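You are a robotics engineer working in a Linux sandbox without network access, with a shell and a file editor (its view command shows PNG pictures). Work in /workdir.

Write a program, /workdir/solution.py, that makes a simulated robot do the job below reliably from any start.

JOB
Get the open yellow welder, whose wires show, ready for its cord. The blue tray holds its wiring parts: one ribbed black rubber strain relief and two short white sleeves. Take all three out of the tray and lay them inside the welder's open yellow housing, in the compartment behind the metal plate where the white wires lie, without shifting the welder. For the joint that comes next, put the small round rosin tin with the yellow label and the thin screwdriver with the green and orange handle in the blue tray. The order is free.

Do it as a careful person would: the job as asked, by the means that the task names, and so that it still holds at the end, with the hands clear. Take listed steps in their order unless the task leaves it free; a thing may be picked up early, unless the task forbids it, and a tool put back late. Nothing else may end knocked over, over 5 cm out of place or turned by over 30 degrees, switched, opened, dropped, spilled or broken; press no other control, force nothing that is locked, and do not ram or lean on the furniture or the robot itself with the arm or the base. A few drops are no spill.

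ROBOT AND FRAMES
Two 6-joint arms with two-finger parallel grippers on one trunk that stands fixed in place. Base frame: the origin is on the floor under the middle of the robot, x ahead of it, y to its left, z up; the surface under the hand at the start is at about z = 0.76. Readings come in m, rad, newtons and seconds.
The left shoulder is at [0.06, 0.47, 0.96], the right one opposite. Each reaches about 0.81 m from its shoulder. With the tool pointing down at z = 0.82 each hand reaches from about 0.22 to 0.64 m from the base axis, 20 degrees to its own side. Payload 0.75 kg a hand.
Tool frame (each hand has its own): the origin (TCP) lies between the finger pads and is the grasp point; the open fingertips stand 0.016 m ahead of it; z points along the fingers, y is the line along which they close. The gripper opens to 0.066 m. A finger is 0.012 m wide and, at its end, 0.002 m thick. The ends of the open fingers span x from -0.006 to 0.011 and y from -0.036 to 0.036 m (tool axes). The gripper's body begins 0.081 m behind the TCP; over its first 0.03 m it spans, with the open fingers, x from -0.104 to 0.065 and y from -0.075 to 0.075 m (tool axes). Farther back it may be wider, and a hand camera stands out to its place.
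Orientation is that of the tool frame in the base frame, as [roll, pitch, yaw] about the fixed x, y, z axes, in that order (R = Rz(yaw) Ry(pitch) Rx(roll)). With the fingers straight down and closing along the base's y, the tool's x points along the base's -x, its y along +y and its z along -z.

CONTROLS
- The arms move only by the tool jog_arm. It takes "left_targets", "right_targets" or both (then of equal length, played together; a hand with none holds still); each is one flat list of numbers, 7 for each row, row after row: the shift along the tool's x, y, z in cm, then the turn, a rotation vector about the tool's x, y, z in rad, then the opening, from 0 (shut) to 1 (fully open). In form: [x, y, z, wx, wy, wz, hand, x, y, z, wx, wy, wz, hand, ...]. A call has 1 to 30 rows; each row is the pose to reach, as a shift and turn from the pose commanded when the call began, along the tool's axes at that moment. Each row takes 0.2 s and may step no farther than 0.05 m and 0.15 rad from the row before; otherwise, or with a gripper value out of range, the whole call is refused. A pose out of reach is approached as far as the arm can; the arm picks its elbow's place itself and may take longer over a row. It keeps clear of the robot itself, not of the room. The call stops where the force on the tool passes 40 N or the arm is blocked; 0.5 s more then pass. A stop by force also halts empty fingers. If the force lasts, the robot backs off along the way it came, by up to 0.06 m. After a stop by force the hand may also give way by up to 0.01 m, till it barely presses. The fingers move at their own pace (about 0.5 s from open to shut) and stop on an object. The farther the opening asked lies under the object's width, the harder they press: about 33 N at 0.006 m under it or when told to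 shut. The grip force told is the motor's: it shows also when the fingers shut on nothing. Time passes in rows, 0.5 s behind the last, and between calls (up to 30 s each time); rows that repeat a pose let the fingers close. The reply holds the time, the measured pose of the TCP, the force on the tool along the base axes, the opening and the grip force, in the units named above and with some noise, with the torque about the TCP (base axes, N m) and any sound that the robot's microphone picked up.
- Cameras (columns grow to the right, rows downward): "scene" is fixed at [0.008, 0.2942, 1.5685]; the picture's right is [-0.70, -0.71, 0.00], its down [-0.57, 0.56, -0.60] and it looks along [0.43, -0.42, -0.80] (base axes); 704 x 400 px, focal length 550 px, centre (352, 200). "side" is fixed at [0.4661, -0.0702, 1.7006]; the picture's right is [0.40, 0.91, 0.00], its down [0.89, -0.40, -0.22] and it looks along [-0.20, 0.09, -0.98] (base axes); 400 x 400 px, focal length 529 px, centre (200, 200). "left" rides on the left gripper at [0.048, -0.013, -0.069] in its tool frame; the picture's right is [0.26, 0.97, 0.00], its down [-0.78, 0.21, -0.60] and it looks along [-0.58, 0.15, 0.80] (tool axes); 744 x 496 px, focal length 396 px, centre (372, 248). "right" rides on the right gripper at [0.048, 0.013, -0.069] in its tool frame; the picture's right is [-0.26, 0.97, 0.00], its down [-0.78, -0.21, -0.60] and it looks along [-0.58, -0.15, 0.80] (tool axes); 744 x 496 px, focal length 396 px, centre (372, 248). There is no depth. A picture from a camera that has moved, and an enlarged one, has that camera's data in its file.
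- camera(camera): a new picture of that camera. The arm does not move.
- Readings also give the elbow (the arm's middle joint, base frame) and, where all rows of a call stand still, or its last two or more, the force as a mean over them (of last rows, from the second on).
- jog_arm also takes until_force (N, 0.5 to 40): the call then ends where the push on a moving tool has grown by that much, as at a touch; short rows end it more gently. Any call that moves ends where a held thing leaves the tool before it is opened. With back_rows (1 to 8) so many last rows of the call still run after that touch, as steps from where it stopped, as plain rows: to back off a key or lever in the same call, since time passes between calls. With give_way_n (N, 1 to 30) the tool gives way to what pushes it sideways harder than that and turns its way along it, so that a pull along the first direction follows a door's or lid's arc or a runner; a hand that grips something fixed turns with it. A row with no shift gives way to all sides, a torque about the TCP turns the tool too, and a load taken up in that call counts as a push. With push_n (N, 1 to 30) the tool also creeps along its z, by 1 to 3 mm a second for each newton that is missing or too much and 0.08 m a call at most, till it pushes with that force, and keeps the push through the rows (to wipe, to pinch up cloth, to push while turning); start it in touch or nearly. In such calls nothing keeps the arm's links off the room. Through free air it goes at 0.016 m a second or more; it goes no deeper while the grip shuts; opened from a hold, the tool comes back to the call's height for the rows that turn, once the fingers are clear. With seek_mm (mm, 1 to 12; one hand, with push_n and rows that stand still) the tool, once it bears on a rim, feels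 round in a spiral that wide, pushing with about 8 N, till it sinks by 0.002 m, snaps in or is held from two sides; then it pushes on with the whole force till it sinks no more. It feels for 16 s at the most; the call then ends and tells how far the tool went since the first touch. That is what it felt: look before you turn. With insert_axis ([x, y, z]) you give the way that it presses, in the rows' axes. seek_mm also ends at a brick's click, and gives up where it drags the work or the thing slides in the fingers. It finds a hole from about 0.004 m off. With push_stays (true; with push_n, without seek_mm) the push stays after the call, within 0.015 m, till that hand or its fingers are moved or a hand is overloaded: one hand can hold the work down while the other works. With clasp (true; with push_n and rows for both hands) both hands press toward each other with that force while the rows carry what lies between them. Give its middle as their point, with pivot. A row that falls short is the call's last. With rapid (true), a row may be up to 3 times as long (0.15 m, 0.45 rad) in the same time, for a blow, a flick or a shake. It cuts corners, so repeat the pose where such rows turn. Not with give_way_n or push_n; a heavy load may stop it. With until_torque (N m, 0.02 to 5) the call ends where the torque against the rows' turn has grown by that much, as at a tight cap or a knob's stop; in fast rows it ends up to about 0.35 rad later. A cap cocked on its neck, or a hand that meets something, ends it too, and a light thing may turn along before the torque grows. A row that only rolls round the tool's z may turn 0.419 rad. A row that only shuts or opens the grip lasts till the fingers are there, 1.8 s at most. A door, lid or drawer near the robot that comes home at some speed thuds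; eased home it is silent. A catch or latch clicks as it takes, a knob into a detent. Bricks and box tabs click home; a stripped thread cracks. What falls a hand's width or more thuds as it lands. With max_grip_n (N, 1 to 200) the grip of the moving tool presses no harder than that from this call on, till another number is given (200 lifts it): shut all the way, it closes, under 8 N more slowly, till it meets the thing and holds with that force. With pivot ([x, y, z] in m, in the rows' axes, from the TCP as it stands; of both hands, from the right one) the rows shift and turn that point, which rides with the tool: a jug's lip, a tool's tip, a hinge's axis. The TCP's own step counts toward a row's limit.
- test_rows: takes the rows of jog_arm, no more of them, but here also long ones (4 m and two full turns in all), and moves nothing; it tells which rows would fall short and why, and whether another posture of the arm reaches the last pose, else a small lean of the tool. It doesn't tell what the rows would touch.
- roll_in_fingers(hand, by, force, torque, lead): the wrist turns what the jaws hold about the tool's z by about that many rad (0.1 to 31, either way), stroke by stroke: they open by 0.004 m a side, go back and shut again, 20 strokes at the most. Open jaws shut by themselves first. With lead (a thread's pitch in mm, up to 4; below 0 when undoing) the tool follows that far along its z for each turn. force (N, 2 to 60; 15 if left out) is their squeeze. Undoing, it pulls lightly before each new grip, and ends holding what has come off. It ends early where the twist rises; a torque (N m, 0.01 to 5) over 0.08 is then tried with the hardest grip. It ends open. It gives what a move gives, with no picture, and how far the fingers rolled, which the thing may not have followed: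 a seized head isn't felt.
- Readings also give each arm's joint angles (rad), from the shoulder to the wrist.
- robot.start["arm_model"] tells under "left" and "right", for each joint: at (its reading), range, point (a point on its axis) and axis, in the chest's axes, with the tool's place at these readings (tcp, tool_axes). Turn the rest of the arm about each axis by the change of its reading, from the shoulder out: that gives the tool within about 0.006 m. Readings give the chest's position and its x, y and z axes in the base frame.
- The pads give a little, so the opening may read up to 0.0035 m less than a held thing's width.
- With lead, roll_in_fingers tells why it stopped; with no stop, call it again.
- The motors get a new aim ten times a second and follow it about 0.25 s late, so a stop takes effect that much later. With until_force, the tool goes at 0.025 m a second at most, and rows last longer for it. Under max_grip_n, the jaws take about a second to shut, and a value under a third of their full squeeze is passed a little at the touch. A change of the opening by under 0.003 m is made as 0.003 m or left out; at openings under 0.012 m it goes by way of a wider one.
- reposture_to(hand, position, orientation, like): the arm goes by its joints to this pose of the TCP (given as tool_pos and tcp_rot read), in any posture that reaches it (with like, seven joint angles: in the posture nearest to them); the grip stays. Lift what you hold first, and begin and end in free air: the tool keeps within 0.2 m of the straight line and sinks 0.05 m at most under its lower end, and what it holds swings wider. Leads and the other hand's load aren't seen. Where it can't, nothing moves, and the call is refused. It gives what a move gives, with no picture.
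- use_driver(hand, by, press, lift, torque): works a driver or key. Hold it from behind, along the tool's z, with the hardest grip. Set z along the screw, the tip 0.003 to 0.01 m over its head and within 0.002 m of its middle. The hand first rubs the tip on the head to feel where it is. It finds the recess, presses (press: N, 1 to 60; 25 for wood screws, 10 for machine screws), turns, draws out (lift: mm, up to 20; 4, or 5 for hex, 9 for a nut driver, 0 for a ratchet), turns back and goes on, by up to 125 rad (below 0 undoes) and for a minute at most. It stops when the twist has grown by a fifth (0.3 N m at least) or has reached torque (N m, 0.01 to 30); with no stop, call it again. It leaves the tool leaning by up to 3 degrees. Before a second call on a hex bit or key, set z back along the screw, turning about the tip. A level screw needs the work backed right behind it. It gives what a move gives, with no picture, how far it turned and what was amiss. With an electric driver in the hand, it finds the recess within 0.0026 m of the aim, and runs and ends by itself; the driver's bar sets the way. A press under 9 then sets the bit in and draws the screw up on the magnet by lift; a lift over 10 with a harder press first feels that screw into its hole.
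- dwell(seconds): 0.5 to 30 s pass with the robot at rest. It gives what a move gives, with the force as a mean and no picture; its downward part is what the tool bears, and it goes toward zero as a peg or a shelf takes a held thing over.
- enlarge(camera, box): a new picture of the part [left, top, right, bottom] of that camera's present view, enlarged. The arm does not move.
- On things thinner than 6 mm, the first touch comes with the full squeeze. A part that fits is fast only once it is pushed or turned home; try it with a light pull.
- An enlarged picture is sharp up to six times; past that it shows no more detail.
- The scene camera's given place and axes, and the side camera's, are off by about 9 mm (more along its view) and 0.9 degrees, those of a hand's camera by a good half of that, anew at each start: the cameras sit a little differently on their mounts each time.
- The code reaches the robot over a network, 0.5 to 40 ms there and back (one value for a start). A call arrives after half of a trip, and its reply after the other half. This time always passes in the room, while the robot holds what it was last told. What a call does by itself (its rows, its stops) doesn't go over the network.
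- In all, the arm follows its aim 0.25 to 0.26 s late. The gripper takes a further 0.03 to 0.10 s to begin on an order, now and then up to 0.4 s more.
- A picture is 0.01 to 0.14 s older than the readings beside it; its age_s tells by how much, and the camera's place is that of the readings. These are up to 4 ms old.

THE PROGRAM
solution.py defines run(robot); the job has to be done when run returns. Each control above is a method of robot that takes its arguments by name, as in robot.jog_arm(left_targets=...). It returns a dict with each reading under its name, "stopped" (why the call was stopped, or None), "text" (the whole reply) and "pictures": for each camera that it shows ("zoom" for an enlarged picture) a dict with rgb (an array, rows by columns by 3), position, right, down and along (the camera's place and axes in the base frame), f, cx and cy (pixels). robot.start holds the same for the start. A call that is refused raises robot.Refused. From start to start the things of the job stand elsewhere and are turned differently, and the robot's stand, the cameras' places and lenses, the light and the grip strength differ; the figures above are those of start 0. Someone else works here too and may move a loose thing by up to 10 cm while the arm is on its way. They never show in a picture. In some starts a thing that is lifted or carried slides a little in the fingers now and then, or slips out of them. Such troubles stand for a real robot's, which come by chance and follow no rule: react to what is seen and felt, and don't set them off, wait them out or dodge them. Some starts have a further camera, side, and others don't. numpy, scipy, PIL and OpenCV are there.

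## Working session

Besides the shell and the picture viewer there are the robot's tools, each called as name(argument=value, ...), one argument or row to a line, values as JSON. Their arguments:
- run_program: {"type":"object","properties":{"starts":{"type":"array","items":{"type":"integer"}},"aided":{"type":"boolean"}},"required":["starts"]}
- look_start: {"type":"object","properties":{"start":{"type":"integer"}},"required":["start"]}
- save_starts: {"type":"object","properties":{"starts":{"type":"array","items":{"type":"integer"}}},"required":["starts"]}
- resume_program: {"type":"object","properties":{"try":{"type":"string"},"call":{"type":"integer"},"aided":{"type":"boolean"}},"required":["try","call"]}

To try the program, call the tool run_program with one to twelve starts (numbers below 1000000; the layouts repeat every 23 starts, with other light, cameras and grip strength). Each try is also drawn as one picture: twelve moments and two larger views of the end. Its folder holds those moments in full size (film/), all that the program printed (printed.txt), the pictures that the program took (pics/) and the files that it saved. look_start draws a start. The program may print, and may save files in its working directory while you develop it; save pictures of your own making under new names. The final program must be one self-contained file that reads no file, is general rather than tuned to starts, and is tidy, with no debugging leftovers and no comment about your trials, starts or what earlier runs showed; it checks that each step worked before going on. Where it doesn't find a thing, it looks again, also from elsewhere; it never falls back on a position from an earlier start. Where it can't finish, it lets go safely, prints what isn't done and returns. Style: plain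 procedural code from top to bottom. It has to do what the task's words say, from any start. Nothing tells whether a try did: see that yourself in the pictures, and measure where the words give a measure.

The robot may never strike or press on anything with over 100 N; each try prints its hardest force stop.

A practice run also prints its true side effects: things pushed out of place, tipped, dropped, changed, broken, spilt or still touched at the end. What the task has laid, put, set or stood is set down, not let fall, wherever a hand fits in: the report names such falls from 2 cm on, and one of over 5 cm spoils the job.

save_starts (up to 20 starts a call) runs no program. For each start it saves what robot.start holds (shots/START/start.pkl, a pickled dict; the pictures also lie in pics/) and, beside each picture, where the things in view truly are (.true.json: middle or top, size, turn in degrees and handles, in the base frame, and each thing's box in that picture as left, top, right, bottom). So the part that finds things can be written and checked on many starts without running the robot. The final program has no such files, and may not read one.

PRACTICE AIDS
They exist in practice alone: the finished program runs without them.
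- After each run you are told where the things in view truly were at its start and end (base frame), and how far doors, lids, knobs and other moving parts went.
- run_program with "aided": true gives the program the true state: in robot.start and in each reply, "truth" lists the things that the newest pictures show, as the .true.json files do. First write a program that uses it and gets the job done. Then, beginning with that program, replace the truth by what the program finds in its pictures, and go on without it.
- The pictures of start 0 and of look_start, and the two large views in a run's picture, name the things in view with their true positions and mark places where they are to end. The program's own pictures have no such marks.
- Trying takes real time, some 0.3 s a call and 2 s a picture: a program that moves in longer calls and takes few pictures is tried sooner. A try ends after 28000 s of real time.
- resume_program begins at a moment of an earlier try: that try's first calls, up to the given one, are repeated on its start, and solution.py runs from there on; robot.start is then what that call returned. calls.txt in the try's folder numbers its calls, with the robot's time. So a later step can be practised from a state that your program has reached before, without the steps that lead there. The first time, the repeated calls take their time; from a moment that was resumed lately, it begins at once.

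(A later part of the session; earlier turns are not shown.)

```bash
cd /workdir && cat src/p4_plan.py
```

```text
# ---------------------------------------------------------------- room for the hand

def chain(knots, spacing=0.002):
    """Balls (x, y, z, radius) along a line through such knots."""
    knots = np.array(knots, float)
    way = np.r_[0, np.cumsum(np.linalg.norm(np.diff(knots[:, :3], axis=0), axis=1))]
    steps = np.linspace(0, way[-1], int(way[-1] / spacing) + 2)
    return np.stack([np.interp(steps, way, column) for column in knots.T], 1)


def wall(corners, low, high, radius):
    return np.vstack([chain([[x, y, z, radius] for x, y in corners], 0.0025)
                      for z in np.linspace(low, high - radius, int((high - low) / 0.003) + 1)])


def welder_balls():
    shell = [(-0.0155, -0.022), (-0.087, -0.022), (-0.087, 0.022), (0.029, 0.022), (0.029, -0.022),
             (0.0155, -0.022), (0.0155, -0.121), (-0.0155, -0.121), (-0.0155, -0.022)]
    heater = [(-0.032, 0.033), (-0.032, 0.08), (-0.018, 0.176), (0.018, 0.176), (0.032, 0.08), (0.032, 0.033)]
    wires = [[(-0.008, 0.0225, 0.006), (-0.001, 0.014, 0.006), (0, 0.008, 0.006), (-0.004, -0.004, 0.003), (-0.006, -0.016, 0)],
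             [(0.007, 0.0225, 0.006), (0.012, 0.008, 0.006), (0.009, 0, 0.004), (-0.001, -0.016, 0)]]
    posts = [(-0.0065, -0.0135), (0.0075, -0.0125), (0.0205, 0.001), (-0.08, 0.0165), (-0.08, -0.0145)]
    balls = np.vstack([wall(shell, -0.018, 0, 0.0013), wall([(-0.031, 0.029), (0.031, 0.029)], -0.02, 0.024, 0.003),
                       wall(heater, -0.008, 0.013, 0.002)]
                      + [chain([[*point, 0.002] for point in wire]) for wire in wires]
                      + [chain([[x, y, -0.016, 0.003], [x, y, -0.004, 0.003]]) for x, y in posts])
    return np.c_[tilted(balls[:, :3]), balls[:, 3]]


BALLS = {
    'tray': wall((TRAY_INSIDE + 0.00175) * [(1, 1), (1, -1), (-1, -1), (-1, 1), (1, 1)], 0.003, 0.025, 0.00175),
    'welder': welder_balls(),
    'tin': np.vstack([np.c_[disc((z, radius)), [0.004] * 32] for z, radius in
                      [(0.004, 0.026), (0.011, 0.026), (0.019, 0.029), (0.019, 0.022), (0.019, 0.015), (0.019, 0.008)]]),
    'screwdriver': chain([[-0.062, 0, 0, 0.0075], [-0.04, 0, 0, 0.008], [-0.025, 0, 0, 0.006], [-0.008, 0, 0, 0.0045],
                          [-0.002, 0, 0, 0.002], [0.0675, 0, 0, 0.002]]),
    'sleeve': chain([[-0.0105, 0, 0, 0.0025], [0.0105, 0, 0, 0.0025]]),
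    'strain relief': chain([[-0.019, 0, 0, 0.004], [-0.002, 0, 0, 0.0062], [0.0055, 0, 0, 0.008],
                            [0.012, 0, 0, 0.0045], [0.018, 0, 0, 0.0043]])}


def balls_of(things):
    return np.vstack([np.zeros((0, 4))] + [np.c_[to_world(thing, BALLS[thing['kind']][:, :3]), BALLS[thing['kind']][:, 3]]
                                           for thing in things])


def obstacles(world, but):
    return balls_of([thing for kind, thing in world.items() if kind in SHAPES and kind != but])


def gap_to_box(*excesses):
    """Distance to a box-like body from how far a point lies beyond each pair of its faces."""
    return np.sqrt(sum(np.maximum(e, 0) ** 2 for e in excesses)) + np.minimum(np.maximum.reduce(excesses), 0)


def hand_room(p, R, shut, opened, balls):
    """For many poses, the least room between the balls and the hand while its gap goes from shut to opened."""
    balls = balls[np.linalg.norm(balls[:, :2] - p[:, :2].mean(0), axis=1) < np.where(balls[:, 2] > TABLE + 0.03, 0.16, 0.085)]
    room = np.full(len(p), 0.02)
    shut, opened = np.broadcast_to(shut, room.shape), np.broadcast_to(opened, room.shape)
    for part in np.array_split(np.arange(len(p)), len(p) // 200 + 1) if len(balls) else []:
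        x, y, z = np.moveaxis(((balls[:, :3] - p[part, None]) @ R[part]).astype(np.float32), 2, 0)
        y, back = np.abs(y), -z
        finger = gap_to_box(np.maximum(0.98 * (x - 0.0057 - 0.19 * back), 0.94 * (-x - 0.0057 - 0.36 * back)),
                            np.maximum(0.9 * (y - opened[part, None] / 2 - 0.0026 - 0.47 * np.minimum(back, 0.054)),
                                       shut[part, None] / 2 + 0.1 * back - y), z)
        body = np.minimum(gap_to_box(np.abs(x + 0.025) - 0.085, y - 0.075 + 0.04 * (np.abs(x) > 0.035), 0.097 - back),
                          gap_to_box(np.abs(x - 0.048) - 0.018, y - 0.035, 0.078 - back))
        room[part] = np.minimum((np.minimum(finger, body) - balls[:, 3]).min(1), 0.02)
    return room


def load_room(points, radii, balls):
    """For many poses of a held thing's balls, the least room to the other balls."""
    if not len(balls):
        return np.full(len(points), 0.02)
    distance, nearest = cKDTree(balls[:, :3]).query(points)
    return (distance - balls[nearest, 3] - radii).min(-1)


def lack(value, wanted):
    """The square of what a length lacks, in millimetres."""
    return np.maximum(1000 * (wanted - value), 0) ** 2


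def combinations(*choices):
    return [column.ravel() for column in np.meshgrid(*choices, indexing='ij')]


def cheapest(arm, cost, p, R):
    """Index and cost of the cheapest pose that the arm reaches with ease; the cost is infinite if there is none."""
    share = stretch(arm, p, R)
    cost = np.where(share < MAX_STRETCH - 0.004, cost + 60 * np.maximum(share - 0.91, 0), np.inf)
    for i in np.argsort(cost)[:400]:
        if np.isfinite(cost[i]) and posture(arm, p[i], R[i]) is not None:
            return i, cost[i]
    return 0, np.inf


# ---------------------------------------------------------------- choosing grasps

# Places along a round thing's axis at which to grip it, as (x, width there), and the lean that suits it.
# A part that is held by its rear end with a leaning hand can be passed in under the welder's wires.
GRIPS = {
    'sleeve': ([(x, 0.005) for x in (-0.008, -0.005, -0.002, 0.002, 0.005, 0.008)], 0.5),
    'strain relief': ([(-0.015, 0.009), (-0.008, 0.011), (0.0045, 0.015), (0.017, 0.0085)], 0.5),
    'screwdriver': ([(-0.042, 0.016), (-0.034, 0.016)], 0.0)}


def plan_rod_grasp(arm, thing, world, others, turns=(0, np.pi)):
    """The best grasp across a lying round thing."""
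    kind, (grips, best_lean) = thing['kind'], GRIPS[thing['kind']]
    rest = SHAPES[kind]['rest']
    grip, turn, skew, lean, roll, spare, aside = combinations(
        range(len(grips)), turns, [-0.25, 0, 0.25], [-0.2, 0, 0.2, 0.35, 0.5, 0.6],
        [0] if kind == 'sleeve' else [-0.4, -0.2, 0, 0.2, 0.4], [0.004, 0.007], [-0.0025, 0, 0.0025])
    x, width = np.array(grips)[grip].T
    gap, R = width + 2 * spare, pointing_down(thing['yaw'] + turn + skew, lean, roll)
    p = to_world(thing, np.c_[x, aside, 0 * x])
    lowest = 0.0057 * np.abs(R[:, 2, 0]) + (gap / 2 + 0.0026) * np.abs(R[:, 2, 1])
    p[:, 2] += np.maximum(lowest - rest + (0.001 if kind == 'sleeve' else 0.0018), -0.0045)
    bite = thing['p'][2] - p[:, 2] + 0.0057 * np.abs(R[:, 2, 0])
    ahead = -x * np.cos(turn)
    cost = (lack(hand_room(p, R, width, gap, obstacles(world, kind)), 0.003)
            + 0.15 * lack(hand_room(p, R, width, gap, balls_of(others)), 0.003)
            + 0.25 * lack(spare - np.abs(aside) - 0.006 * np.abs(skew), 0.006) + 2 * lack(bite, min(rest - 0.001, 0.003))
            + 8 * np.abs(lean - best_lean) + 3 * np.abs(roll) + 4 * np.abs(skew) + 100 * np.abs(aside))
    if kind in PARTS:
        cost += 300 * (ahead.max() - ahead)
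    if kind == 'sleeve':
        # Only the fingertips' lowest corner reaches down beside a sleeve.
        cost += lack(0.0125 - np.abs(ahead + 0.0045 * np.sign(lean)), 0.006)
    i, cost = cheapest(arm, cost, p, R)
    return {'cost': cost, 'p': p[i], 'R': R[i], 'gap': gap[i], 'width': width[i], 'way': np.zeros(3), 'across': True}


def plan_end_grasp(arm, thing, world, others):
    """The best grasp of a wiring part by its two ends, for one that lies along a wall."""
    length = 0.025 if thing['kind'] == 'sleeve' else 0.044
    turn, lean, aside, along, spare = combinations([-np.pi / 2, np.pi / 2], np.arange(-0.25, 0.5, 0.08),
                                                   np.arange(-0.005, 0.0051, 0.001), [-0.002, 0, 0.002], [0.004, 0.006])
    gap, R = length + 2 * spare, pointing_down(thing['yaw'] + turn, lean)
    p = to_world(thing, np.c_[along, aside, 0 * aside])
    p[:, 2] += 0.0057 * np.abs(R[:, 2, 0]) - SHAPES[thing['kind']]['rest']
    x, _, z = np.einsum('ni,nij->jn', thing['p'] - p, R)
    cost = (lack(hand_room(p, R, length, gap, obstacles(world, thing['kind'])), 0.002)
            + 0.15 * lack(hand_room(p, R, length, gap, balls_of(others)), 0.003)
            + 0.25 * lack(spare - np.abs(along), 0.005) + lack(-z, 0.002) + 0.7 * lack(0.0057 - np.abs(x), 0.003) + 10)
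    i, cost = cheapest(arm, cost, p, R)
    return {'cost': cost, 'p': p[i], 'R': R[i], 'gap': gap[i], 'width': length, 'way': np.zeros(3), 'across': False}


def plan_tin_grasp(arm, thing, world):
    """The lid is as wide as the open hand, so the fingers come down beside its middle and slide in low."""
    yaw, lean, way, height = combinations(np.arange(-np.pi, np.pi, np.pi / 12), [0.0, 0.15, 0.3, 0.45], [-1, 1], [0.006, 0.01])
    R = pointing_down(yaw, lean)
    p = thing['p'] + height[:, None] * UP
    ways = (0.019 + 0.01 * np.abs(lean))[:, None] * way[:, None] * np.c_[np.cos(yaw), np.sin(yaw), 0 * yaw]
    balls = obstacles(world, 'tin')
    room = np.minimum(hand_room(p, R, 0.06, FULL_GAP, balls), hand_room(p - ways, R, 0.06, FULL_GAP, balls))
    cost = 0.4 * lack(room, 0.006) + 6 * np.abs(lean - 0.15) + 0.5 * np.abs(yaw) + 1.5 * (way < 0) + 200 * height
    i, cost = cheapest(arm, cost, p, R)
    return {'cost': cost, 'p': p[i], 'R': R[i], 'gap': FULL_GAP, 'width': 0.063, 'way': ways[i], 'across': False}


def plan_grasp(arm, thing, world, others):
    if thing['kind'] == 'tin':
        return plan_tin_grasp(arm, thing, world)
    grasp = plan_rod_grasp(arm, thing, world, others)
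    if thing['kind'] in PARTS and grasp['cost'] > 10:
        return min(grasp, plan_end_grasp(arm, thing, world, others), key=lambda plan: plan['cost'])
    return grasp


def held_by(thing, p, R, across):
    """A thing's middle and axes in the tool frame, once the fingers have centred and aligned it."""
    centre, axes = (thing['p'] - p) @ R, R.T @ rot([0, 0, thing['yaw']])
    if across:
        along = unit(axes[:, 0] * [1, 0, 1])
        up = np.cross(along, [0, 1, 0])
        up *= np.sign(up @ axes[:, 2])
        axes = np.c_[along, np.cross(up, along), up]
    return {'kind': thing['kind'], 'centre': centre * [1, 0, 1], 'axes': axes, 'across': across}


# ---------------------------------------------------------------- choosing where to set down

def set_down_poses(held, world, R, spots, height):
    """Tool positions that hold a thing over the spots, this high above its support, and its balls there."""
    balls = BALLS[held['kind']]
    points = spots[:, None] + np.einsum('nij,kj->nki', R, balls[:, :3] @ held['axes'].T)
    rise = height - (points[..., 2] - balls[:, 3] - support(world, points)).min(1)
    return spots + rise[:, None] * UP - R @ held['centre'], points + rise[:, None, None] * UP


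def plan_compartment(arm, held, world, gap):
    """The best way to lay a part in the compartment: down beside the wires, then in under them."""
    welder, radii = world['welder'], BALLS[held['kind']][:, 3]
    yaw, lean, roll, x, y, height, slope = combinations(
        [-0.3, -0.15, 0, 0.15, 0.3], [0.2, 0.3, 0.4, 0.5, 0.6], [-0.12, 0, 0.12], [-0.018, -0.015, -0.012, -0.009, -0.006],
        [-0.003, -0.001, 0.001, 0.003], [0.003, 0.005, 0.008], [0.0, 0.3])
    R = pointing_down(welder['yaw'] + yaw, lean, roll)
    keep = stretch(arm, welder['p'] + 0.02 * UP, R) < MAX_STRETCH + 0.03
    if not keep.any():
        return {'cost': np.inf}
    yaw, roll, x, height, slope, R, y = (column[keep] for column in (yaw, roll, x, height, slope, R, y))
    p, points = set_down_poses(held, world, R, to_world(welder, np.c_[x, y, 0 * x]), height)
    inward, balls = heading(welder['yaw']), balls_of([welder])
    balls = balls[np.linalg.norm(balls[:, :2] - welder['p'][:2] + 0.02 * inward[:2], axis=1) < 0.06]
    way = np.maximum((to_local(welder, points)[..., 0] + radii).max(1) + 0.013, 0)[:, None] * (inward - slope[:, None] * UP)
    tips = p[:, None] + finger_points(gap, [0.0]).reshape(-1, 3) @ R.transpose(0, 2, 1)
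    room, over = np.inf, np.inf
    for share in (0, 0.33, 0.67, 1):
        load, ends = points - share * way[:, None], tips - share * way[:, None]
        room = np.minimum(room, load_room(load, radii, balls))
        over = np.minimum.reduce([over + 0 * x, (load[..., 2] - radii - support(world, load)).min(1),
                                  (ends[..., 2] - support(world, ends)).min(1)])
    cost = (0.5 * lack(hand_room(p, R, held['width'], gap, balls), 0.006) + 0.6 * lack(room, 0.0045) + lack(over, 0.0035)
            + 0.025 * lack(x, -0.004) + 100 * height + np.abs(yaw) + np.abs(roll) + slope)
    i, cost = cheapest(arm, cost, p, R)
    return {'cost': cost, 'p': p[i], 'R': R[i], 'way': way[i]}


def plan_tray(arm, held, world, others, gap):
    """The best way to set a thing down in the tray."""
    kind, tray, radii = held['kind'], world['tray'], BALLS[held['kind']][:, 3]
    far = np.sign(to_local(tray, tray['p'] + [1, 0, 0])[1])
    if kind == 'tin':
        lean = np.arctan2(-held['axes'][0, 2], -held['axes'][2, 2])
        yaw, lean, roll, x, y, height = combinations(
            np.pi / 2 + np.add.outer([0, np.pi], [-0.3, 0, 0.3]).ravel(), lean + np.array([0, 0.1, 0.2]), [-0.12, 0, 0.12],
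            np.arange(-0.02, 0.021, 0.002), -far * np.array([0.003, 0.0045, 0.006]), [0.0005])
    elif kind == 'screwdriver':
        yaw, lean, roll, x, y, height = combinations(
            np.add.outer([0, np.pi], np.arange(-0.3, 0.31, 0.075)).ravel(), [-0.3, -0.15, 0, 0.15, 0.3], [-0.4, -0.2, 0, 0.2, 0.4],
            [-0.014, -0.011, 0.011, 0.014], np.outer([-1, 1], np.arange(0.022, 0.036, 0.002)).ravel(), [0.001])
    else:
        yaw, lean, roll, x, y, height = combinations(
            np.arange(0, 2 * np.pi, np.pi / 4), np.arange(-0.25, 0.65, 0.12), [0],
            np.arange(-0.03, 0.031, 0.01), [-0.01, 0, 0.01], [0.0015])
    R = pointing_down(tray['yaw'] + yaw, lean, roll)
    p, points = set_down_poses(held, world, R, to_world(tray, np.c_[x, y, 0 * x]), height)
    axes = R @ held['axes']
    balls, neighbours = obstacles(world, kind), balls_of(others)
    room = np.minimum(load_room(points + 0.002 * UP, radii, balls), load_room(points, radii, neighbours))
    cost = lack(hand_room(p, R, held['width'], gap, np.vstack([balls, neighbours])), 0.0025) + lack(room, 0.0025) + 2 * np.abs(roll)
    if kind == 'tin':
        cost += 0.02 * lack(np.abs(x), 0.03) + 0.1 * lack(np.abs(y), 0.007) + 300 * (1 - axes[:, 2, 2])
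        cost += 2.0 * (to_world(tray, np.c_[x, y, 0 * x])[:, 1] < tray['p'][1])
    elif kind == 'screwdriver':
        fall = points[:, 0, 2] - radii[0] - TABLE - TRAY_FLOOR
        cost += 0.04 * lack(-fall, -0.002) + 20 * (1 - in_tray(world, points).mean(1)) + 50 * ~in_tray(world, points[:, 0])
    else:
        cost += 100 * np.hypot(x, y) + 30 * axes[:, 2, 0] ** 2 + 0.02 * lack(room, 0.015)
    i, cost = cheapest(arm, cost, p, R)
    return {'cost': cost, 'p': p[i], 'R': R[i], 'way': np.zeros(3)}


def let_go_at(held, world, p, R):
    """Where a held thing comes to lie when it is let go at this pose."""
    centre, along = p + R @ held['centre'], R @ held['axes'][:, 0]
    centre[2] = support(world, centre) + SHAPES[held['kind']]['rest']
    return thing_at(held['kind'], centre, np.arctan2(along[1], along[0]))
```

```bash
cd /workdir && cat src/p5_job.py
```

```text
# ---------------------------------------------------------------- looking

def look(robot, arm, targets, turn=0.0, distance=0.24):
    """Close pictures of places on the table from two sides, beginning with the nearer side."""
    yaws = sorted(arm['side'] * (np.array([-1.7, 1.1]) + turn), key=lambda yaw: -np.vdot(pointing_down(yaw), arm['R']))
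    poses = [viewing_pose(arm, np.r_[target[:2], TABLE + 0.015], distance, yaw)
             for yaw, order in zip(yaws, (-1, 1)) for target in targets[::order]]
    return [snap(robot, arm) for pose in poses if pose is not None and travel(robot, arm, *pose)]


def arm_near(robot, arms, p):
    """The arm on the side of this place, with the other one cleared out of its way."""
    arm, other = arms if p[1] > -0.06 else arms[::-1]
    park(robot, other)
    return arm


def track(world, kind, views, centre, span):
    """Updates the pose of one of the large things. False if the views do not show it."""
    found = [fit(world[kind], views)] if kind in world else []
    if not found or not is_seen(found[0]) or np.linalg.norm(found[0]['p'] - world[kind]['p']) > 0.008:
        found = find(kind, views, world, np.r_[centre[:2], TABLE], span)
    if found:
        world[kind] = found[0]
    return bool(found)


def search(robot, arms, world, kind):
    """Looks for one of the large things where it was last, then over the whole work area."""
    places = [np.array([x, y, TABLE]) for y in (0.1, 0.3, -0.1, -0.3) for x in (0.33, 0.5)]
    if kind in world:
        places = sorted(places + [world[kind]['p']], key=lambda place: np.linalg.norm(place - world[kind]['p']))
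    for place in places:
        for _ in range(2):
            if not track(world, kind, look(robot, arm_near(robot, arms, place), [place]), place, 0.15):
                break
            if np.linalg.norm((world[kind]['p'] - place)[:2]) < 0.04:
                return True
            place = world[kind]['p']
    return False


def inspect(robot, arms, world, turn):
    """Fresh pictures of the tray and the welder, whose poses they update."""
    for _ in range(3):
        places = [world['tray']['p'], world['welder']['p']]
        views = look(robot, arm_near(robot, arms, places[1]), places, turn)
        for kind in ('tray', 'welder'):
            if not track(world, kind, views, world[kind]['p'], 0.15):
                search(robot, arms, world, kind)
        if np.abs(np.array(places) - [world['tray']['p'], world['welder']['p']]).max() < 0.03:
            break
    return views


def lost_parts(robot, arms, world, kinds):
    """Looks on the table around the tray and the welder for wiring parts of these kinds."""
    middle = (world['tray']['p'] + world['welder']['p']) / 2
    for offset in ([0, -0.08, 0], [0, 0.08, 0], [0.1, -0.08, 0], [0, -0.2, 0], [0, 0.2, 0]):
        views = look(robot, arm_near(robot, arms, middle + offset), [middle + offset], 0.5)
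        for part in [part for kind in kinds for part in parts_on_table(views, world, kind, middle + offset)]:
            close = look(robot, arm_near(robot, arms, part['p']), [part['p']], 0.0, 0.2)
            found = parts_on_table(close, world, part['kind'], part['p'])
            if found:
                return found[:1]
    return []


# ---------------------------------------------------------------- picking up and setting down

def holds_something(arm):
    return arm['gap_asked'] == 0 and arm['gap'] > 0.0012


def hover(robot, arm, p, R, height):
    """Comes to rest at this height straight over p."""
    spot = np.r_[p[:2], height]
    if not travel(robot, arm, spot + 0.012 * UP, R, height + 0.012 if holds_something(arm) else TABLE + 0.085):
        return False
    shift(robot, arm, spot + 0.005 * UP)
    home_in(robot, arm, spot)
    return np.linalg.norm(arm['p'] - spot) < 0.012


def lower(robot, arm, p, free=True):
    """Sinks to p in short stages, each of which corrects the one before, until something bears the tool."""
    stalls = 0
    while arm['p'][2] > p[2] + 0.0006 and stalls < 2:
        left = arm['p'][2] - p[2]
        stage = left if left < 0.005 else (left - 0.003) / np.ceil((left - 0.003) / 0.009)
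        shift(robot, arm, p + (left - stage) * UP, 0.004, free or left > 0.008)
        stalls += arm['p'][2] - p[2] > left - 0.3 * stage


def withdraw(robot, arm):
    """Draws the fingers back along their own length, and up."""
    shift(robot, arm, arm['p'] - 0.02 * arm['R'][:, 2], 0.005, free=False)
    rise(robot, arm, TABLE + 0.085)


def still_there(thing, view):
    now = fit(thing, [view])
    along, across, _ = np.abs(to_local(thing, now['p']))
    turned = SHAPES[thing['kind']]['period'] and abs(wrap(now['yaw'] - thing['yaw'])) > 0.2
    return now['match'] > 0.6 * thing['match'] and along < 0.006 and across < 0.004 and not turned


def pick_up(robot, arm, world, thing, others):
    """Grips and lifts a thing. Returns how it is held, or None with the hand empty and clear.

    A last picture shows whether the thing is still there, unless two looks have agreed on that already.
    """
    grasp = plan_grasp(arm, thing, world, others)
    if not np.isfinite(grasp['cost']):
        return None
    start, before = grasp['p'] - grasp['way'], world.get('last tried')
    world['last tried'] = thing
    set_gap(robot, arm, grasp['gap'])
    if not hover(robot, arm, start, grasp['R'], max(TABLE + 0.035, start[2] + 0.02)):
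        return None
    if not still_there(thing, snap(robot, arm)) and (before is None or np.linalg.norm(thing['p'] - before['p']) > 0.003):
        return None
    lower(robot, arm, start)
    if grasp['way'].any():
        shift(robot, arm, grasp['p'], 0.004, free=False)
    if arm['p'][2] < grasp['p'][2] + 0.004:
        held = held_by(thing, arm['p'], arm['R'], grasp['across'])
        set_gap(robot, arm, 0.0)
        if holds_something(arm) and -0.007 < arm['gap'] - grasp['width'] < 0.003:
            shift(robot, arm, np.r_[arm['p'][:2], CARRY_HEIGHTS[thing['kind']]], free=False)
            if holds_something(arm):
                return dict(held, width=arm['gap'] + 0.002, release=min(arm['gap'] + 0.006, FULL_GAP))
        set_gap(robot, arm, grasp['gap'])
    withdraw(robot, arm)
    return None


def set_down(robot, arm, world, held, plan):
    """Carries the held thing to a planned pose and lets go. Returns where it lies, or None if it was lost."""
    start, thing = plan['p'] - plan['way'], None
    if hover(robot, arm, start, plan['R'], CARRY_HEIGHTS[held['kind']]) and holds_something(arm):
        lower(robot, arm, start, free=plan['way'].any())
        for share in (0.5, 1.0) if plan['way'].any() else ():
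            shift(robot, arm, start + share * plan['way'], 0.004)
    if holds_something(arm):
        thing = let_go_at(held, world, arm['p'], arm['R'])
    set_gap(robot, arm, held['release'])
    withdraw(robot, arm)
    return thing


# ---------------------------------------------------------------- the job

CARRY_HEIGHTS = {'sleeve': TABLE + 0.04, 'strain relief': TABLE + 0.044, 'tin': TABLE + 0.038, 'screwdriver': TABLE + 0.048}


def move_part(robot, arms, world, parts):
    """Takes the handiest of the loose parts to the compartment, or first to a better place in the tray."""
    arm = arm_near(robot, arms, parts[0]['p'])
    costs = [plan_grasp(arm, part, world, [other for other in parts if other is not part])['cost']
             + 10 * (part['kind'] != 'sleeve') for part in parts]
    part = parts[int(np.argmin(costs))]
    others = [other for other in parts if other is not part]
    held = pick_up(robot, arm, world, part, others)
    if held is None:
        return None
    plan = plan_compartment(arm, held, world, max(held['release'], 0.012)) if held['across'] else {'cost': np.inf}
    handy = in_tray(world, part['p'], 0.025) and held['across'] and np.isfinite(plan['cost'])
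    if plan['cost'] > 20 and not handy:
        plan = plan_tray(arm, held, world, others, held['release'])
    return set_down(robot, arm, world, held, plan)


def lay_parts(robot, arms, world):
    """Lays the wiring parts in the welder's compartment. Returns the kinds of those that are not there."""
    laid, turn = dict.fromkeys(PARTS, 0), 0.0
    for attempt in range(16):
        views = inspect(robot, arms, world, turn)
        parts, inside = parts_in_tray(views, world), []
        for part in parts_in_housing(views, world):
            (inside if in_compartment(world, part['p']) else parts).append(part)
        for kind, count in PARTS.items():
            laid[kind] = min(max(laid[kind], sum(part['kind'] == kind for part in inside)),
                             max(count - sum(part['kind'] == kind for part in parts), 0))
        missing = [kind for kind in PARTS if laid[kind] < PARTS[kind]]
        if not missing:
            break
        if not parts and not turn:
            turn = 0.6
            continue
        parts, turn = parts or lost_parts(robot, arms, world, missing), 0.0
        if not parts:
            break
        part = move_part(robot, arms, world, parts)
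        if part is not None and in_compartment(world, part['p']):
            laid[part['kind']] += 1
    return missing


def is_stowed(world, kind):
    thing = world[kind]
    if kind == 'tin':
        return in_tray(world, thing['p'], 0.026)
    return in_tray(world, thing['p']) and in_tray(world, to_world(thing, [-0.055, 0, 0]))


def stow(robot, arms, world, kind):
    """Puts the tin or the screwdriver in the tray. True once it is seen there."""
    for attempt in range(7):
        if not search(robot, arms, world, kind):
            return False
        arm = arm_near(robot, arms, world[kind]['p'])
        if not track(world, 'tray', look(robot, arm, [world['tray']['p']]), world['tray']['p'], 0.15):
            search(robot, arms, world, 'tray')
        if is_stowed(world, kind):
            return True
        held = pick_up(robot, arm, world, world[kind], []) if attempt < 6 else None
        if held is not None:
            world[kind] = set_down(robot, arm, world, held, plan_tray(arm, held, world, [], held['release'])) or world[kind]
    return False


def get_ready(robot, arms):
    """Calibrates the arms and finds the large things. Returns them by kind."""
    views, world = [], {}
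    for arm in arms:
        park(robot, arm)
    for turn in (0.0, 0.25):
        for arm in arms:
            views += survey(robot, arm, turn)
        if calibrate(arms, views):
            break
    for arm in arms:
        arm['cast'] = colour_cast([view for view in views if view['arm'] is arm])
    for kind in ('tray', 'welder', 'tin', 'screwdriver'):
        if not track(world, kind, views, WORK_AREA.mean(0), 0.5):
            search(robot, arms, world, kind)
    return world


def run(robot):
    arms = [make_arm(robot.start, hand) for hand in ('left', 'right')]
    world = get_ready(robot, arms)
    undone = [f'the {kind} was not found' for kind in ('tray', 'welder') if kind not in world]
    if not undone:
        undone += [f'a {kind} is not in the welder' for kind in lay_parts(robot, arms, world)]
        undone += [f'the {kind} is not in the tray' for kind in ('tin', 'screwdriver') if not stow(robot, arms, world, kind)]
    for arm in arms:
        park(robot, arm)
    print('Not done: ' + '; '.join(undone) + '.' if undone else 'Done.')
```

```bash
cd /workdir && cat dev/dbg.py dev/trace.py dev/t12.py dev/hist.py dev/load.py dev/t13.py dev/t6.py; ls runs | tail -20
```

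```text
import pickle, time, traceback
np.set_printoptions(precision=4, suppress=True, linewidth=220)
DEBUG = {}
LOG = []; SPY = []; LAST = {}
class Spy:
    def __init__(s, robot):
        SPY.append(s); s.r = robot; s.start = robot.start; s.Refused = robot.Refused; s.truth = robot.start.get('truth'); LOG.append(('start', {}, robot.start))
    def __getattr__(s, name):
        f = getattr(s.r, name)
        def call(**kw):
            out = f(**kw); LOG.append((name, kw, out))
            if 'truth' in out:
                s.truth = out['truth']
                for t in s.truth:
                    if t['name'] in ('parts tray', 'open welder'):
                        v = np.r_[np.array(t['centre'])[:2] * 1e3, t['yaw']]; o = LAST.setdefault(t['name'], v)
                        if np.abs(v - o).max() > 1.1: print('   ## call', len(LOG) - 1, t['name'], 'moved', (v - o).round().tolist()); LAST[t['name']] = v
            if name == 'jog_arm':
                extra = [x[:110] for x in out['text'].split('\n') if not x.startswith(('left_', 'right_', 'chest', 'time', 'left joints', 'right joints', 'stops so far'))]
                if extra: print('!! call', len(LOG) - 1, extra)
            return out
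        return call
def true_thing(robot, name, k=0):
    return [x for x in robot.truth if x['name'] == name][k]
_run = run
import builtins
TRACE = []
def print(*a): TRACE.append(' '.join(map(str, a)))
def run(robot):
    try: _run(Spy(robot))
    except Exception: print(traceback.format_exc()); builtins.print(traceback.format_exc()[-600:])
    finally:
        open('trace.txt', 'w').write('\n'.join(TRACE) + '\n')
        builtins.print('\n'.join(x[:150] for x in TRACE if not x.startswith('[') or 'FAILED' in x or 'LOST' in x)[-700:])
        pickle.dump((LOG, DEBUG), open('log.pkl', 'wb'))


# ---- development tracing
def mm(x): return (np.array(x)*1e3).round(1).tolist()
NAMES={'tray':'parts tray','welder':'open welder','tin':'rosin tin','screwdriver':'small screwdriver','sleeve':'insulating sleeve','strain relief':'spare strain relief'}
def _truth(kind):
    out=[]
    for t in (SPY[0].truth or []):
        if t['name']==NAMES[kind]:
            p=np.array(t['centre']); y=np.radians(t['yaw'])
            if kind=='welder': y+=np.pi/2; p=p+rot([0,0,y])@[0.027,-0.0275,0]
            if kind in('welder','tray'): p[2]=TABLE
            if kind=='tin': p[2]-=0.01
            out.append(thing_at(kind,p,y))
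    return out
def _err(f):
    T=_truth(f['kind'])
    s=f"{f['kind'][:6]} m{f.get('match',0):.2f}"
    if not T: return s+f" at{mm(f['p'])}"
    t=min(T,key=lambda t:np.linalg.norm(t['p']-f['p'])); per=SHAPES[f['kind']]['period']
    return s+f" e{mm(f['p']-t['p'])} {np.degrees(wrap(f['yaw']-t['yaw'],per or 1e-9)):.0f}"
def _eul(R): r,p,y=Rotation.from_matrix(R).as_euler('xyz'); return np.array([wrap(y+np.pi),p,-wrap(r+np.pi)]).round(2).tolist()
def _wrap(name,after):
    f=globals()[name]
    def g(*a,**k):
        r=f(*a,**k); s=after(r,*a,**k)
        if s: print(f'[{len(LOG)-1}]',name,s)
        return r
    globals()[name]=g
def _keep(v,*a): DEBUG.setdefault('snaps',[]).append((len(LOG)-1,{k:x for k,x in v.items() if k!='colours'}))
_wrap('snap',_keep)
_wrap('calibrate',lambda r,arms,views:(DEBUG.update(arms=arms),f"{r} {len(views)} min good {DEBUG['good'].min():.0f}")[1])
_wrap('track',lambda r,world,kind,*a:(DEBUG.update(world=world),f"{r} "+(_err(world[kind]) if kind in world else kind))[1])
for _n in ('parts_in_tray','parts_in_housing','parts_on_table'): _wrap(_n,lambda r,views,world,*a:' | '.join(_err(p)+(' IN' if in_compartment(world,p['p']) else '') for p in r) or 'none')
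_wrap('hover',lambda r,robot,arm,p,R,h:f"{r} {mm(arm['p']-np.r_[p[:2],h])} R{_eul(R)} dR{np.degrees(rotvec(R.T@arm['R'])).round(1).tolist()} gap {arm['gap']}")
_wrap('lower',lambda r,robot,arm,p,**k:f"{mm(arm['p']-p)} gap {arm['gap']}")
_wrap('pick_up',lambda r,robot,arm,world,thing,*a:f"{thing['kind']} "+(f"centre {mm(r['centre'])} gap {arm['gap']}" if r else 'FAILED'))
_wrap('plan_compartment',lambda r,arm,held,world,*a:f"cost {r['cost']:.1f} at {mm(to_local(world['welder'],r['p']+r['R']@held['centre']))}" if 'p' in r else 'inf')
_wrap('plan_tray',lambda r,arm,held,world,*a:f"cost {r['cost']:.1f} at {mm(to_local(world['tray'],r['p']+r['R']@held['centre']))}")
_wrap('set_down',lambda r,robot,arm,world,held,plan,*a:(f"{mm(to_local(world['welder' if r['kind'] in PARTS else 'tray'],r['p']))}" if r else 'LOST'))
_fit=fit
def fit(thing,views,*a,**k):
    r=_fit(thing,views,*a,**k)
    import sys
    if sys._getframe(1).f_code.co_name=='still_there': print(f'[{len(LOG)-1}]   hover fit',_err(r),'moved',mm(r['p']-thing['p']),'seen',round(r['seen'],2))
    return r
import sys,time; sys.path.insert(0,'dev')
import t5
from load import *
globals().update(ns(('p1_arm','p2_calib','p3_vision','p4_plan','p5_job')))
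def detail(run,lo,hi,off,hand='left',name=None):
    L,D=log(run); a=dict([x for x in D['arms'] if x['hand']==hand][0]); W=None
    for i in range(lo-12,hi+1):
        n,kw,r=L[i]; T=r.get('truth',[])
        w=t5.truth_of(T,'welder'); W=w[0] if w else W
        if i<lo or n!='jog_arm': continue
        take_readings(a,r); w=dict(W,p=W['p']+np.r_[off,0]*1e-3); B=balls_of([w])
        B=B[np.linalg.norm(B[:,:3]-a['p'],axis=1)<0.12]
        rooms=np.array([hand_room(a['p'][None],a['R'][None],a['gap'],a['gap'],b[None])[0] for b in B]); k=rooms.argmin()
        P=[(to_local(W,t['centre'])*1e3).round().astype(int).tolist()+[t.get('tilt')] for t in T if t['name'] in('spare strain relief','insulating sleeve') and t['centre'][0]>W['p'][0]-0.07]
        print(i,len(kw[hand+'_targets'])//7,'tip',(to_local(w,a['p'])*1e3).round(1),'gap',a['gap'],'room',round(rooms[k]*1e3,1),'at',(to_local(w,B[k,:3])*1e3).round(),'W',(W['p'][:2]*1e3).round(),round(np.degrees(W['yaw'])),P)
if __name__=='__main__':
    detail(sys.argv[1],int(sys.argv[2]),int(sys.argv[3]),[float(x) for x in sys.argv[4:6]])
import sys; sys.path.insert(0,'dev')
from load import *
def hist(run,names=('parts tray','open welder')):
    L,D=log(run); last={}
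    for i,(n,kw,r) in enumerate(L):
        for t in r.get('truth',[]):
            if t['name'] in names:
                v=np.r_[np.array(t['centre'])*1e3,t['yaw']]
                if t['name'] not in last or np.abs(v-last[t['name']]).max()>1.1: print(i,n,t['name'],v.round(1)); last[t['name']]=v
if __name__=='__main__':
    hist(sys.argv[1],sys.argv[2:] or ('parts tray','open welder'))
import pickle, sys, numpy as np
np.set_printoptions(precision=4, suppress=True, linewidth=220)
def ns(parts=('p1_arm','p2_calib')):
    g={'DEBUG':{}}
    for p in parts: exec(compile(open(f'/workdir/src/{p}.py').read(),p,'exec'),g)
    return g
def log(run): return pickle.load(open(f'/workdir/runs/{run}/log.pkl','rb'))
def replay(g,L):
    """yield (i, hand, list of joint commands, motors after, reply)"""
    arms={h:g['make_arm'](L[0][2],h) for h in ('left','right')}
    from scipy.spatial.transform import Rotation
    out=[]
    for i,(n,kw,r) in enumerate(L):
        if n=='reposture_to':
            a=arms[kw['hand']]; a['command']=np.array(kw['like'])[g['JOINTS']]; g['take_readings'](a,r)
        if n=='jog_arm':
            for h,a in arms.items():
                if h+'_targets' not in kw: continue
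                p0,R0,_=g['forward'](a,a['command']); q=a['command']; Q=[]; m0=a['motors'].copy(); c0=a['command'].copy()
                for row in np.array(kw[h+'_targets']).reshape(-1,7):
                    R1=R0@g['rot'](row[3:6]); q2=g['inverse'](a,p0+R0@(row[:3]/100-g['TIP'])+R1@g['TIP'],R1,q); q=q if q2 is None else q2; Q.append(q)
                g['take_readings'](a,r); a['command']=a['motors'].copy() if r['stopped'] else q
                out.append(dict(i=i,hand=h,Q=np.array(Q),c0=c0,m0=m0,m=a['motors'].copy(),r=r))
    return out

def table(run,lo,hi):
    g=ns(); L,D=log(run)
    for e in replay(g,L):
        if lo<=e['i']<=hi:
            h=e['hand']; print(e['i'],h[0],len(e['Q']),'dcmd',((e['Q'][-1]-e['c0'])*1e3).round().astype(int),'dmot',((e['m']-e['m0'])*1e3).round().astype(int),'lag',((e['Q'][-1]-e['m'])*1e3).round().astype(int), 'F',e['r'][h+'_wrist_force'], round(e['m'][2],2), e['r'][h+'_finger_gap'])
import sys,time; sys.path.insert(0,'dev')
import t5
from load import *
globals().update(ns(('p1_arm','p2_calib','p3_vision','p4_plan','p5_job')))
from t6 import tile,sheet
def clean(V):
    for v in V: v.pop('colours',None)
    return V
for run in ['013_start0','013_start1','015_start2']:
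    L,D=log(run); S=dict(D['snaps']); T=L[0][2]['truth']; V=[S[k] for k in (40,42,44,46)]
    W={k:fit(t5.truth_of(T,k)[0],V) for k in ('tray','welder','tin')}; print([t5.err(f,T) for f in W.values()])
    print('  ',[(f['kind'][:6],t5.err(f,T)) for f in parts_in_tray(V,W)+parts_in_housing(V,W)+[p for k in PARTS for p in parts_on_table(V,W,k,W['tray']['p'])]])
V=clean(D['V']); T=[r for n,k,r in L if 'truth' in r and any('relief' in t['name'] for t in r['truth'])][-1]['truth']
print([(f['kind'][:6],f['p'],round(f['match'],2)) for f in parts_in_housing(V[:4],W)])
tiles=[]
for U in (V[:4],V[4:6],V[4:]):
    F=parts_on_table(U,W,'strain relief',np.array([0.39,0,0])); print([t5.err(f,T) for f in F])
r=thing_at('strain relief',[0.395,-0.047,0.767],np.radians(-27+180))
for v in V[4:]:
    m=dict(v); m['rgb']=np.repeat((colour(v,'black')[...,None]*127+128).astype(np.uint8),3,2); tiles.append(tile(r,m,300,gamma=1,margin=60))
sheet(tiles,3)
import sys; sys.path.insert(0,'dev')
from t5 import *
def tile(th,v,size=330,margin=20,gamma=0.8):
    P=np.vstack([project(v,to_world(th,p)) for _,p in SHAPES[th['kind']]['pieces']]); c=(P.min(0)+P.max(0))/2; h=np.ptp(P,axis=0).max()/2+margin; Z=size/2/h
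    M=np.array([[Z,0,size/2-Z*c[0]],[0,Z,size/2-Z*c[1]]]); t=cv2.warpAffine(v['rgb'],M,(size,size),flags=cv2.INTER_CUBIC); t=(255*(t/255)**gamma).astype(np.uint8)
    for _,p in SHAPES[th['kind']]['pieces']:
        u=project(v,to_world(th,p))@M[:,:2].T+M[:,2]
        cv2.polylines(t,[cv2.convexHull((u*16).astype(np.int32))],True,(255,0,0),1,cv2.LINE_AA,4)
    return t
def sheet(tiles,n,path='view/a.png'):
    tiles=list(tiles); tiles+=[tiles[0]*0]*(-len(tiles)%n)
    cv2.imwrite(path,np.vstack([np.hstack(tiles[i:i+n]) for i in range(0,len(tiles),n)])[...,::-1])
if __name__=='__main__':
  tiles=[]
  for run in ['008_start1','008_start5','008_start7']:
    L,D=log(run); V=D['views']; T=L[0][2]['truth']
    for a in D['arms']: a['cast']=colour_cast([v for v in V if v['arm'] is a])
    w=fit(truth_of(T,'welder')[0],V)
    print(run,[(i,err(fit(w,[v]),T)) for i,v in enumerate(V) if fit(w,[v])['seen']>0.95])
    ok=[v for v in V if fit(w,[v])['seen']>0.9]; ok.sort(key=lambda v:np.linalg.norm(v['place']-w['p']))
    tiles+=[tile(w,v,380) for v in ok[:3]]
  sheet(tiles,3)
004_start2
005_start2
006_start2
007_start2
008_start1
008_start2
008_start5
008_start7
009_start2
010_start2
011_start2
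012_start0
013_start0
013_start1
014_start0
015_start2
016_start1
016_start2
016_start3
016_start4
```

View /workdir/start0/pics/000_side.png

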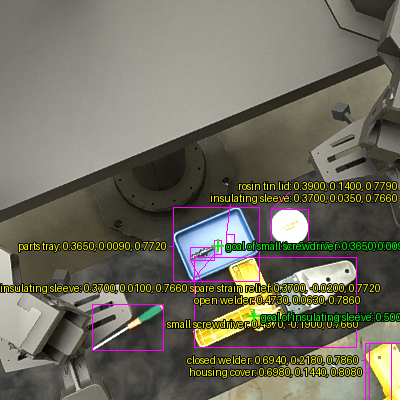

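```bash
cd /workdir && grep -n -B22 -A6 "call 164" runs/016_start1/trace.txt | cut -c1-200; echo ------; grep -n -B18 -A6 "call 143" runs/016_start3/trace.txt | cut -c1-200
```

```text
28-[105] track True welder m0.61 e[-5.0, -2.5, 0.0] -0
29-[105] parts_in_tray sleeve m0.64 e[-4.8, -2.4, 0.3] -3 | strain m0.69 e[-5.0, -2.2, 0.3] 178
30-[105] parts_in_housing sleeve m0.52 e[-4.9, -3.4, -0.0] 2 IN
31-[109] hover True [0.4, 0.7, 4.5] R[-0.39, 0.5, -0.0] dR[-0.3, 0.3, -0.3] gap 0.019
32-[110]   hover fit sleeve m0.80 e[-4.5, -2.3, 0.3] -1 moved [0.4, 0.2, 0.0] seen 1.0
33-[116] lower [0.3, -0.1, -0.2] gap 0.019
34-[120] pick_up sleeve centre [-1.1, -0.0, 1.7] gap 0.003
35-[120] plan_compartment cost 5.9 at [-15.0, 1.0, 23.3]
36-[123] hover True [0.3, -0.0, 4.8] R[0.01, 0.6, -0.0] dR[-0.3, 0.5, 0.0] gap 0.003
37-[126] lower [0.3, -0.7, 0.0] gap 0.003
38-[132] set_down [-15.1, 2.9, 11.8]
39-[141] track True tray m0.92 e[-5.0, -2.7, 0.0] -0
40-[141] track True welder m0.59 e[-5.5, -2.5, 0.0] -0
41-[141] parts_in_tray strain m0.65 e[-5.2, -2.7, 0.3] 178
42-[141] parts_in_housing sleeve m0.48 e[-3.8, -3.2, 0.5] -2 IN
43-[145] hover True [0.4, -0.8, 4.9] R[-1.71, 0.5, -0.0] dR[0.4, 0.4, 0.2] gap 0.0228
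44-[146]   hover fit strain m0.66 e[-5.2, -6.2, 0.3] -180 moved [0.0, -3.5, 0.0] seen 1.0
45-[151] lower [0.4, 0.9, 0.4] gap 0.0228
46-[155] pick_up strain relief centre [-17.3, -0.0, 5.5] gap 0.0068
47-[155] plan_compartment cost 9.6 at [-15.0, -3.0, 22.7]
48-[158] hover True [0.3, -0.1, 4.3] R[0.01, 0.4, -0.12] dR[-0.3, 0.4, 0.1] gap 0.0068
49-[162] lower [0.8, -0.1, -0.1] gap 0.0068
50:   ## call 164 open welder moved [5.0, -2.0, 5.0]
51-[168] set_down [-15.8, -6.8, 18.0]
52-[177] track True tray m0.93 e[-4.8, -2.5, 0.0] -0
53-[177] track True welder m0.65 e[-5.2, -2.0, 0.0] 1
54-[177] parts_in_tray none
55-[177] parts_in_housing sleeve m0.49 e[-3.0, -4.5, 1.4] -5 IN | strain m0.47 e[-1.3, -0.1, -2.1] -157 IN
56-[181] track True tin m0.82 e[-4.7, -2.3, 0.0] -0
------
23-[88]   hover fit sleeve m0.73 e[3.0, 4.0, 0.3] 0 moved [3.5, -0.3, 0.0] seen 1.0
24-[94] lower [-0.7, 0.7, 0.3] gap 0.0132
25-[97] pick_up sleeve centre [-1.7, -0.0, 2.5] gap 0.0031
26-[97] plan_compartment cost 3.7 at [-15.0, 1.0, 23.1]
27-[101] hover True [-0.8, -0.2, 2.9] R[0.02, 0.6, -0.0] dR[-0.8, 0.4, -0.1] gap 0.0031
28-[104] lower [0.2, 0.1, 0.5] gap 0.0031
29-[110] set_down [-14.7, 1.2, 12.1]
30-[119] track True tray m0.91 e[-1.0, 5.0, 0.0] 2
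31-[119] track True welder m0.63 e[-0.5, 6.8, 0.0] 1
32-[119] parts_in_tray strain m0.70 e[0.5, 3.5, 0.3] 178
33-[119] parts_in_housing none
34-[124] hover True [0.5, 0.4, 2.9] R[-1.66, 0.5, -0.0] dR[0.3, 0.8, 0.1] gap 0.0222
35-[125]   hover fit strain m0.70 e[0.5, 0.3, 0.3] -178 moved [0.0, -3.3, 0.0] seen 1.0
36-[129] lower [-0.4, 0.3, -0.6] gap 0.0222
37-[133] pick_up strain relief centre [-17.0, 0.0, 4.4] gap 0.007
38-[133] plan_compartment cost 2.6 at [-9.0, 1.0, 21.6]
39-[136] hover True [0.5, -0.6, 3.9] R[0.02, 0.3, -0.0] dR[-0.3, -0.0, -0.2] gap 0.007
40-[139] lower [0.0, 0.0, -0.3] gap 0.007
41:   ## call 143 open welder moved [0.0, -5.0, 1.0]
42-[145] set_down [-8.7, 0.9, 17.1]
43-[153] track True tray m0.91 e[-1.0, 5.5, 0.0] 1
44-[153] track True welder m0.66 e[-0.2, 6.8, 0.0] 1
45-[153] parts_in_tray none
46-[153] parts_in_housing sleeve m0.51 e[1.1, 5.5, 0.8] 1 IN | strain m0.55 e[1.3, 6.3, 0.4] 180 IN
47-[157] track True tin m0.78 e[-2.2, 4.8, 0.0] -0
```

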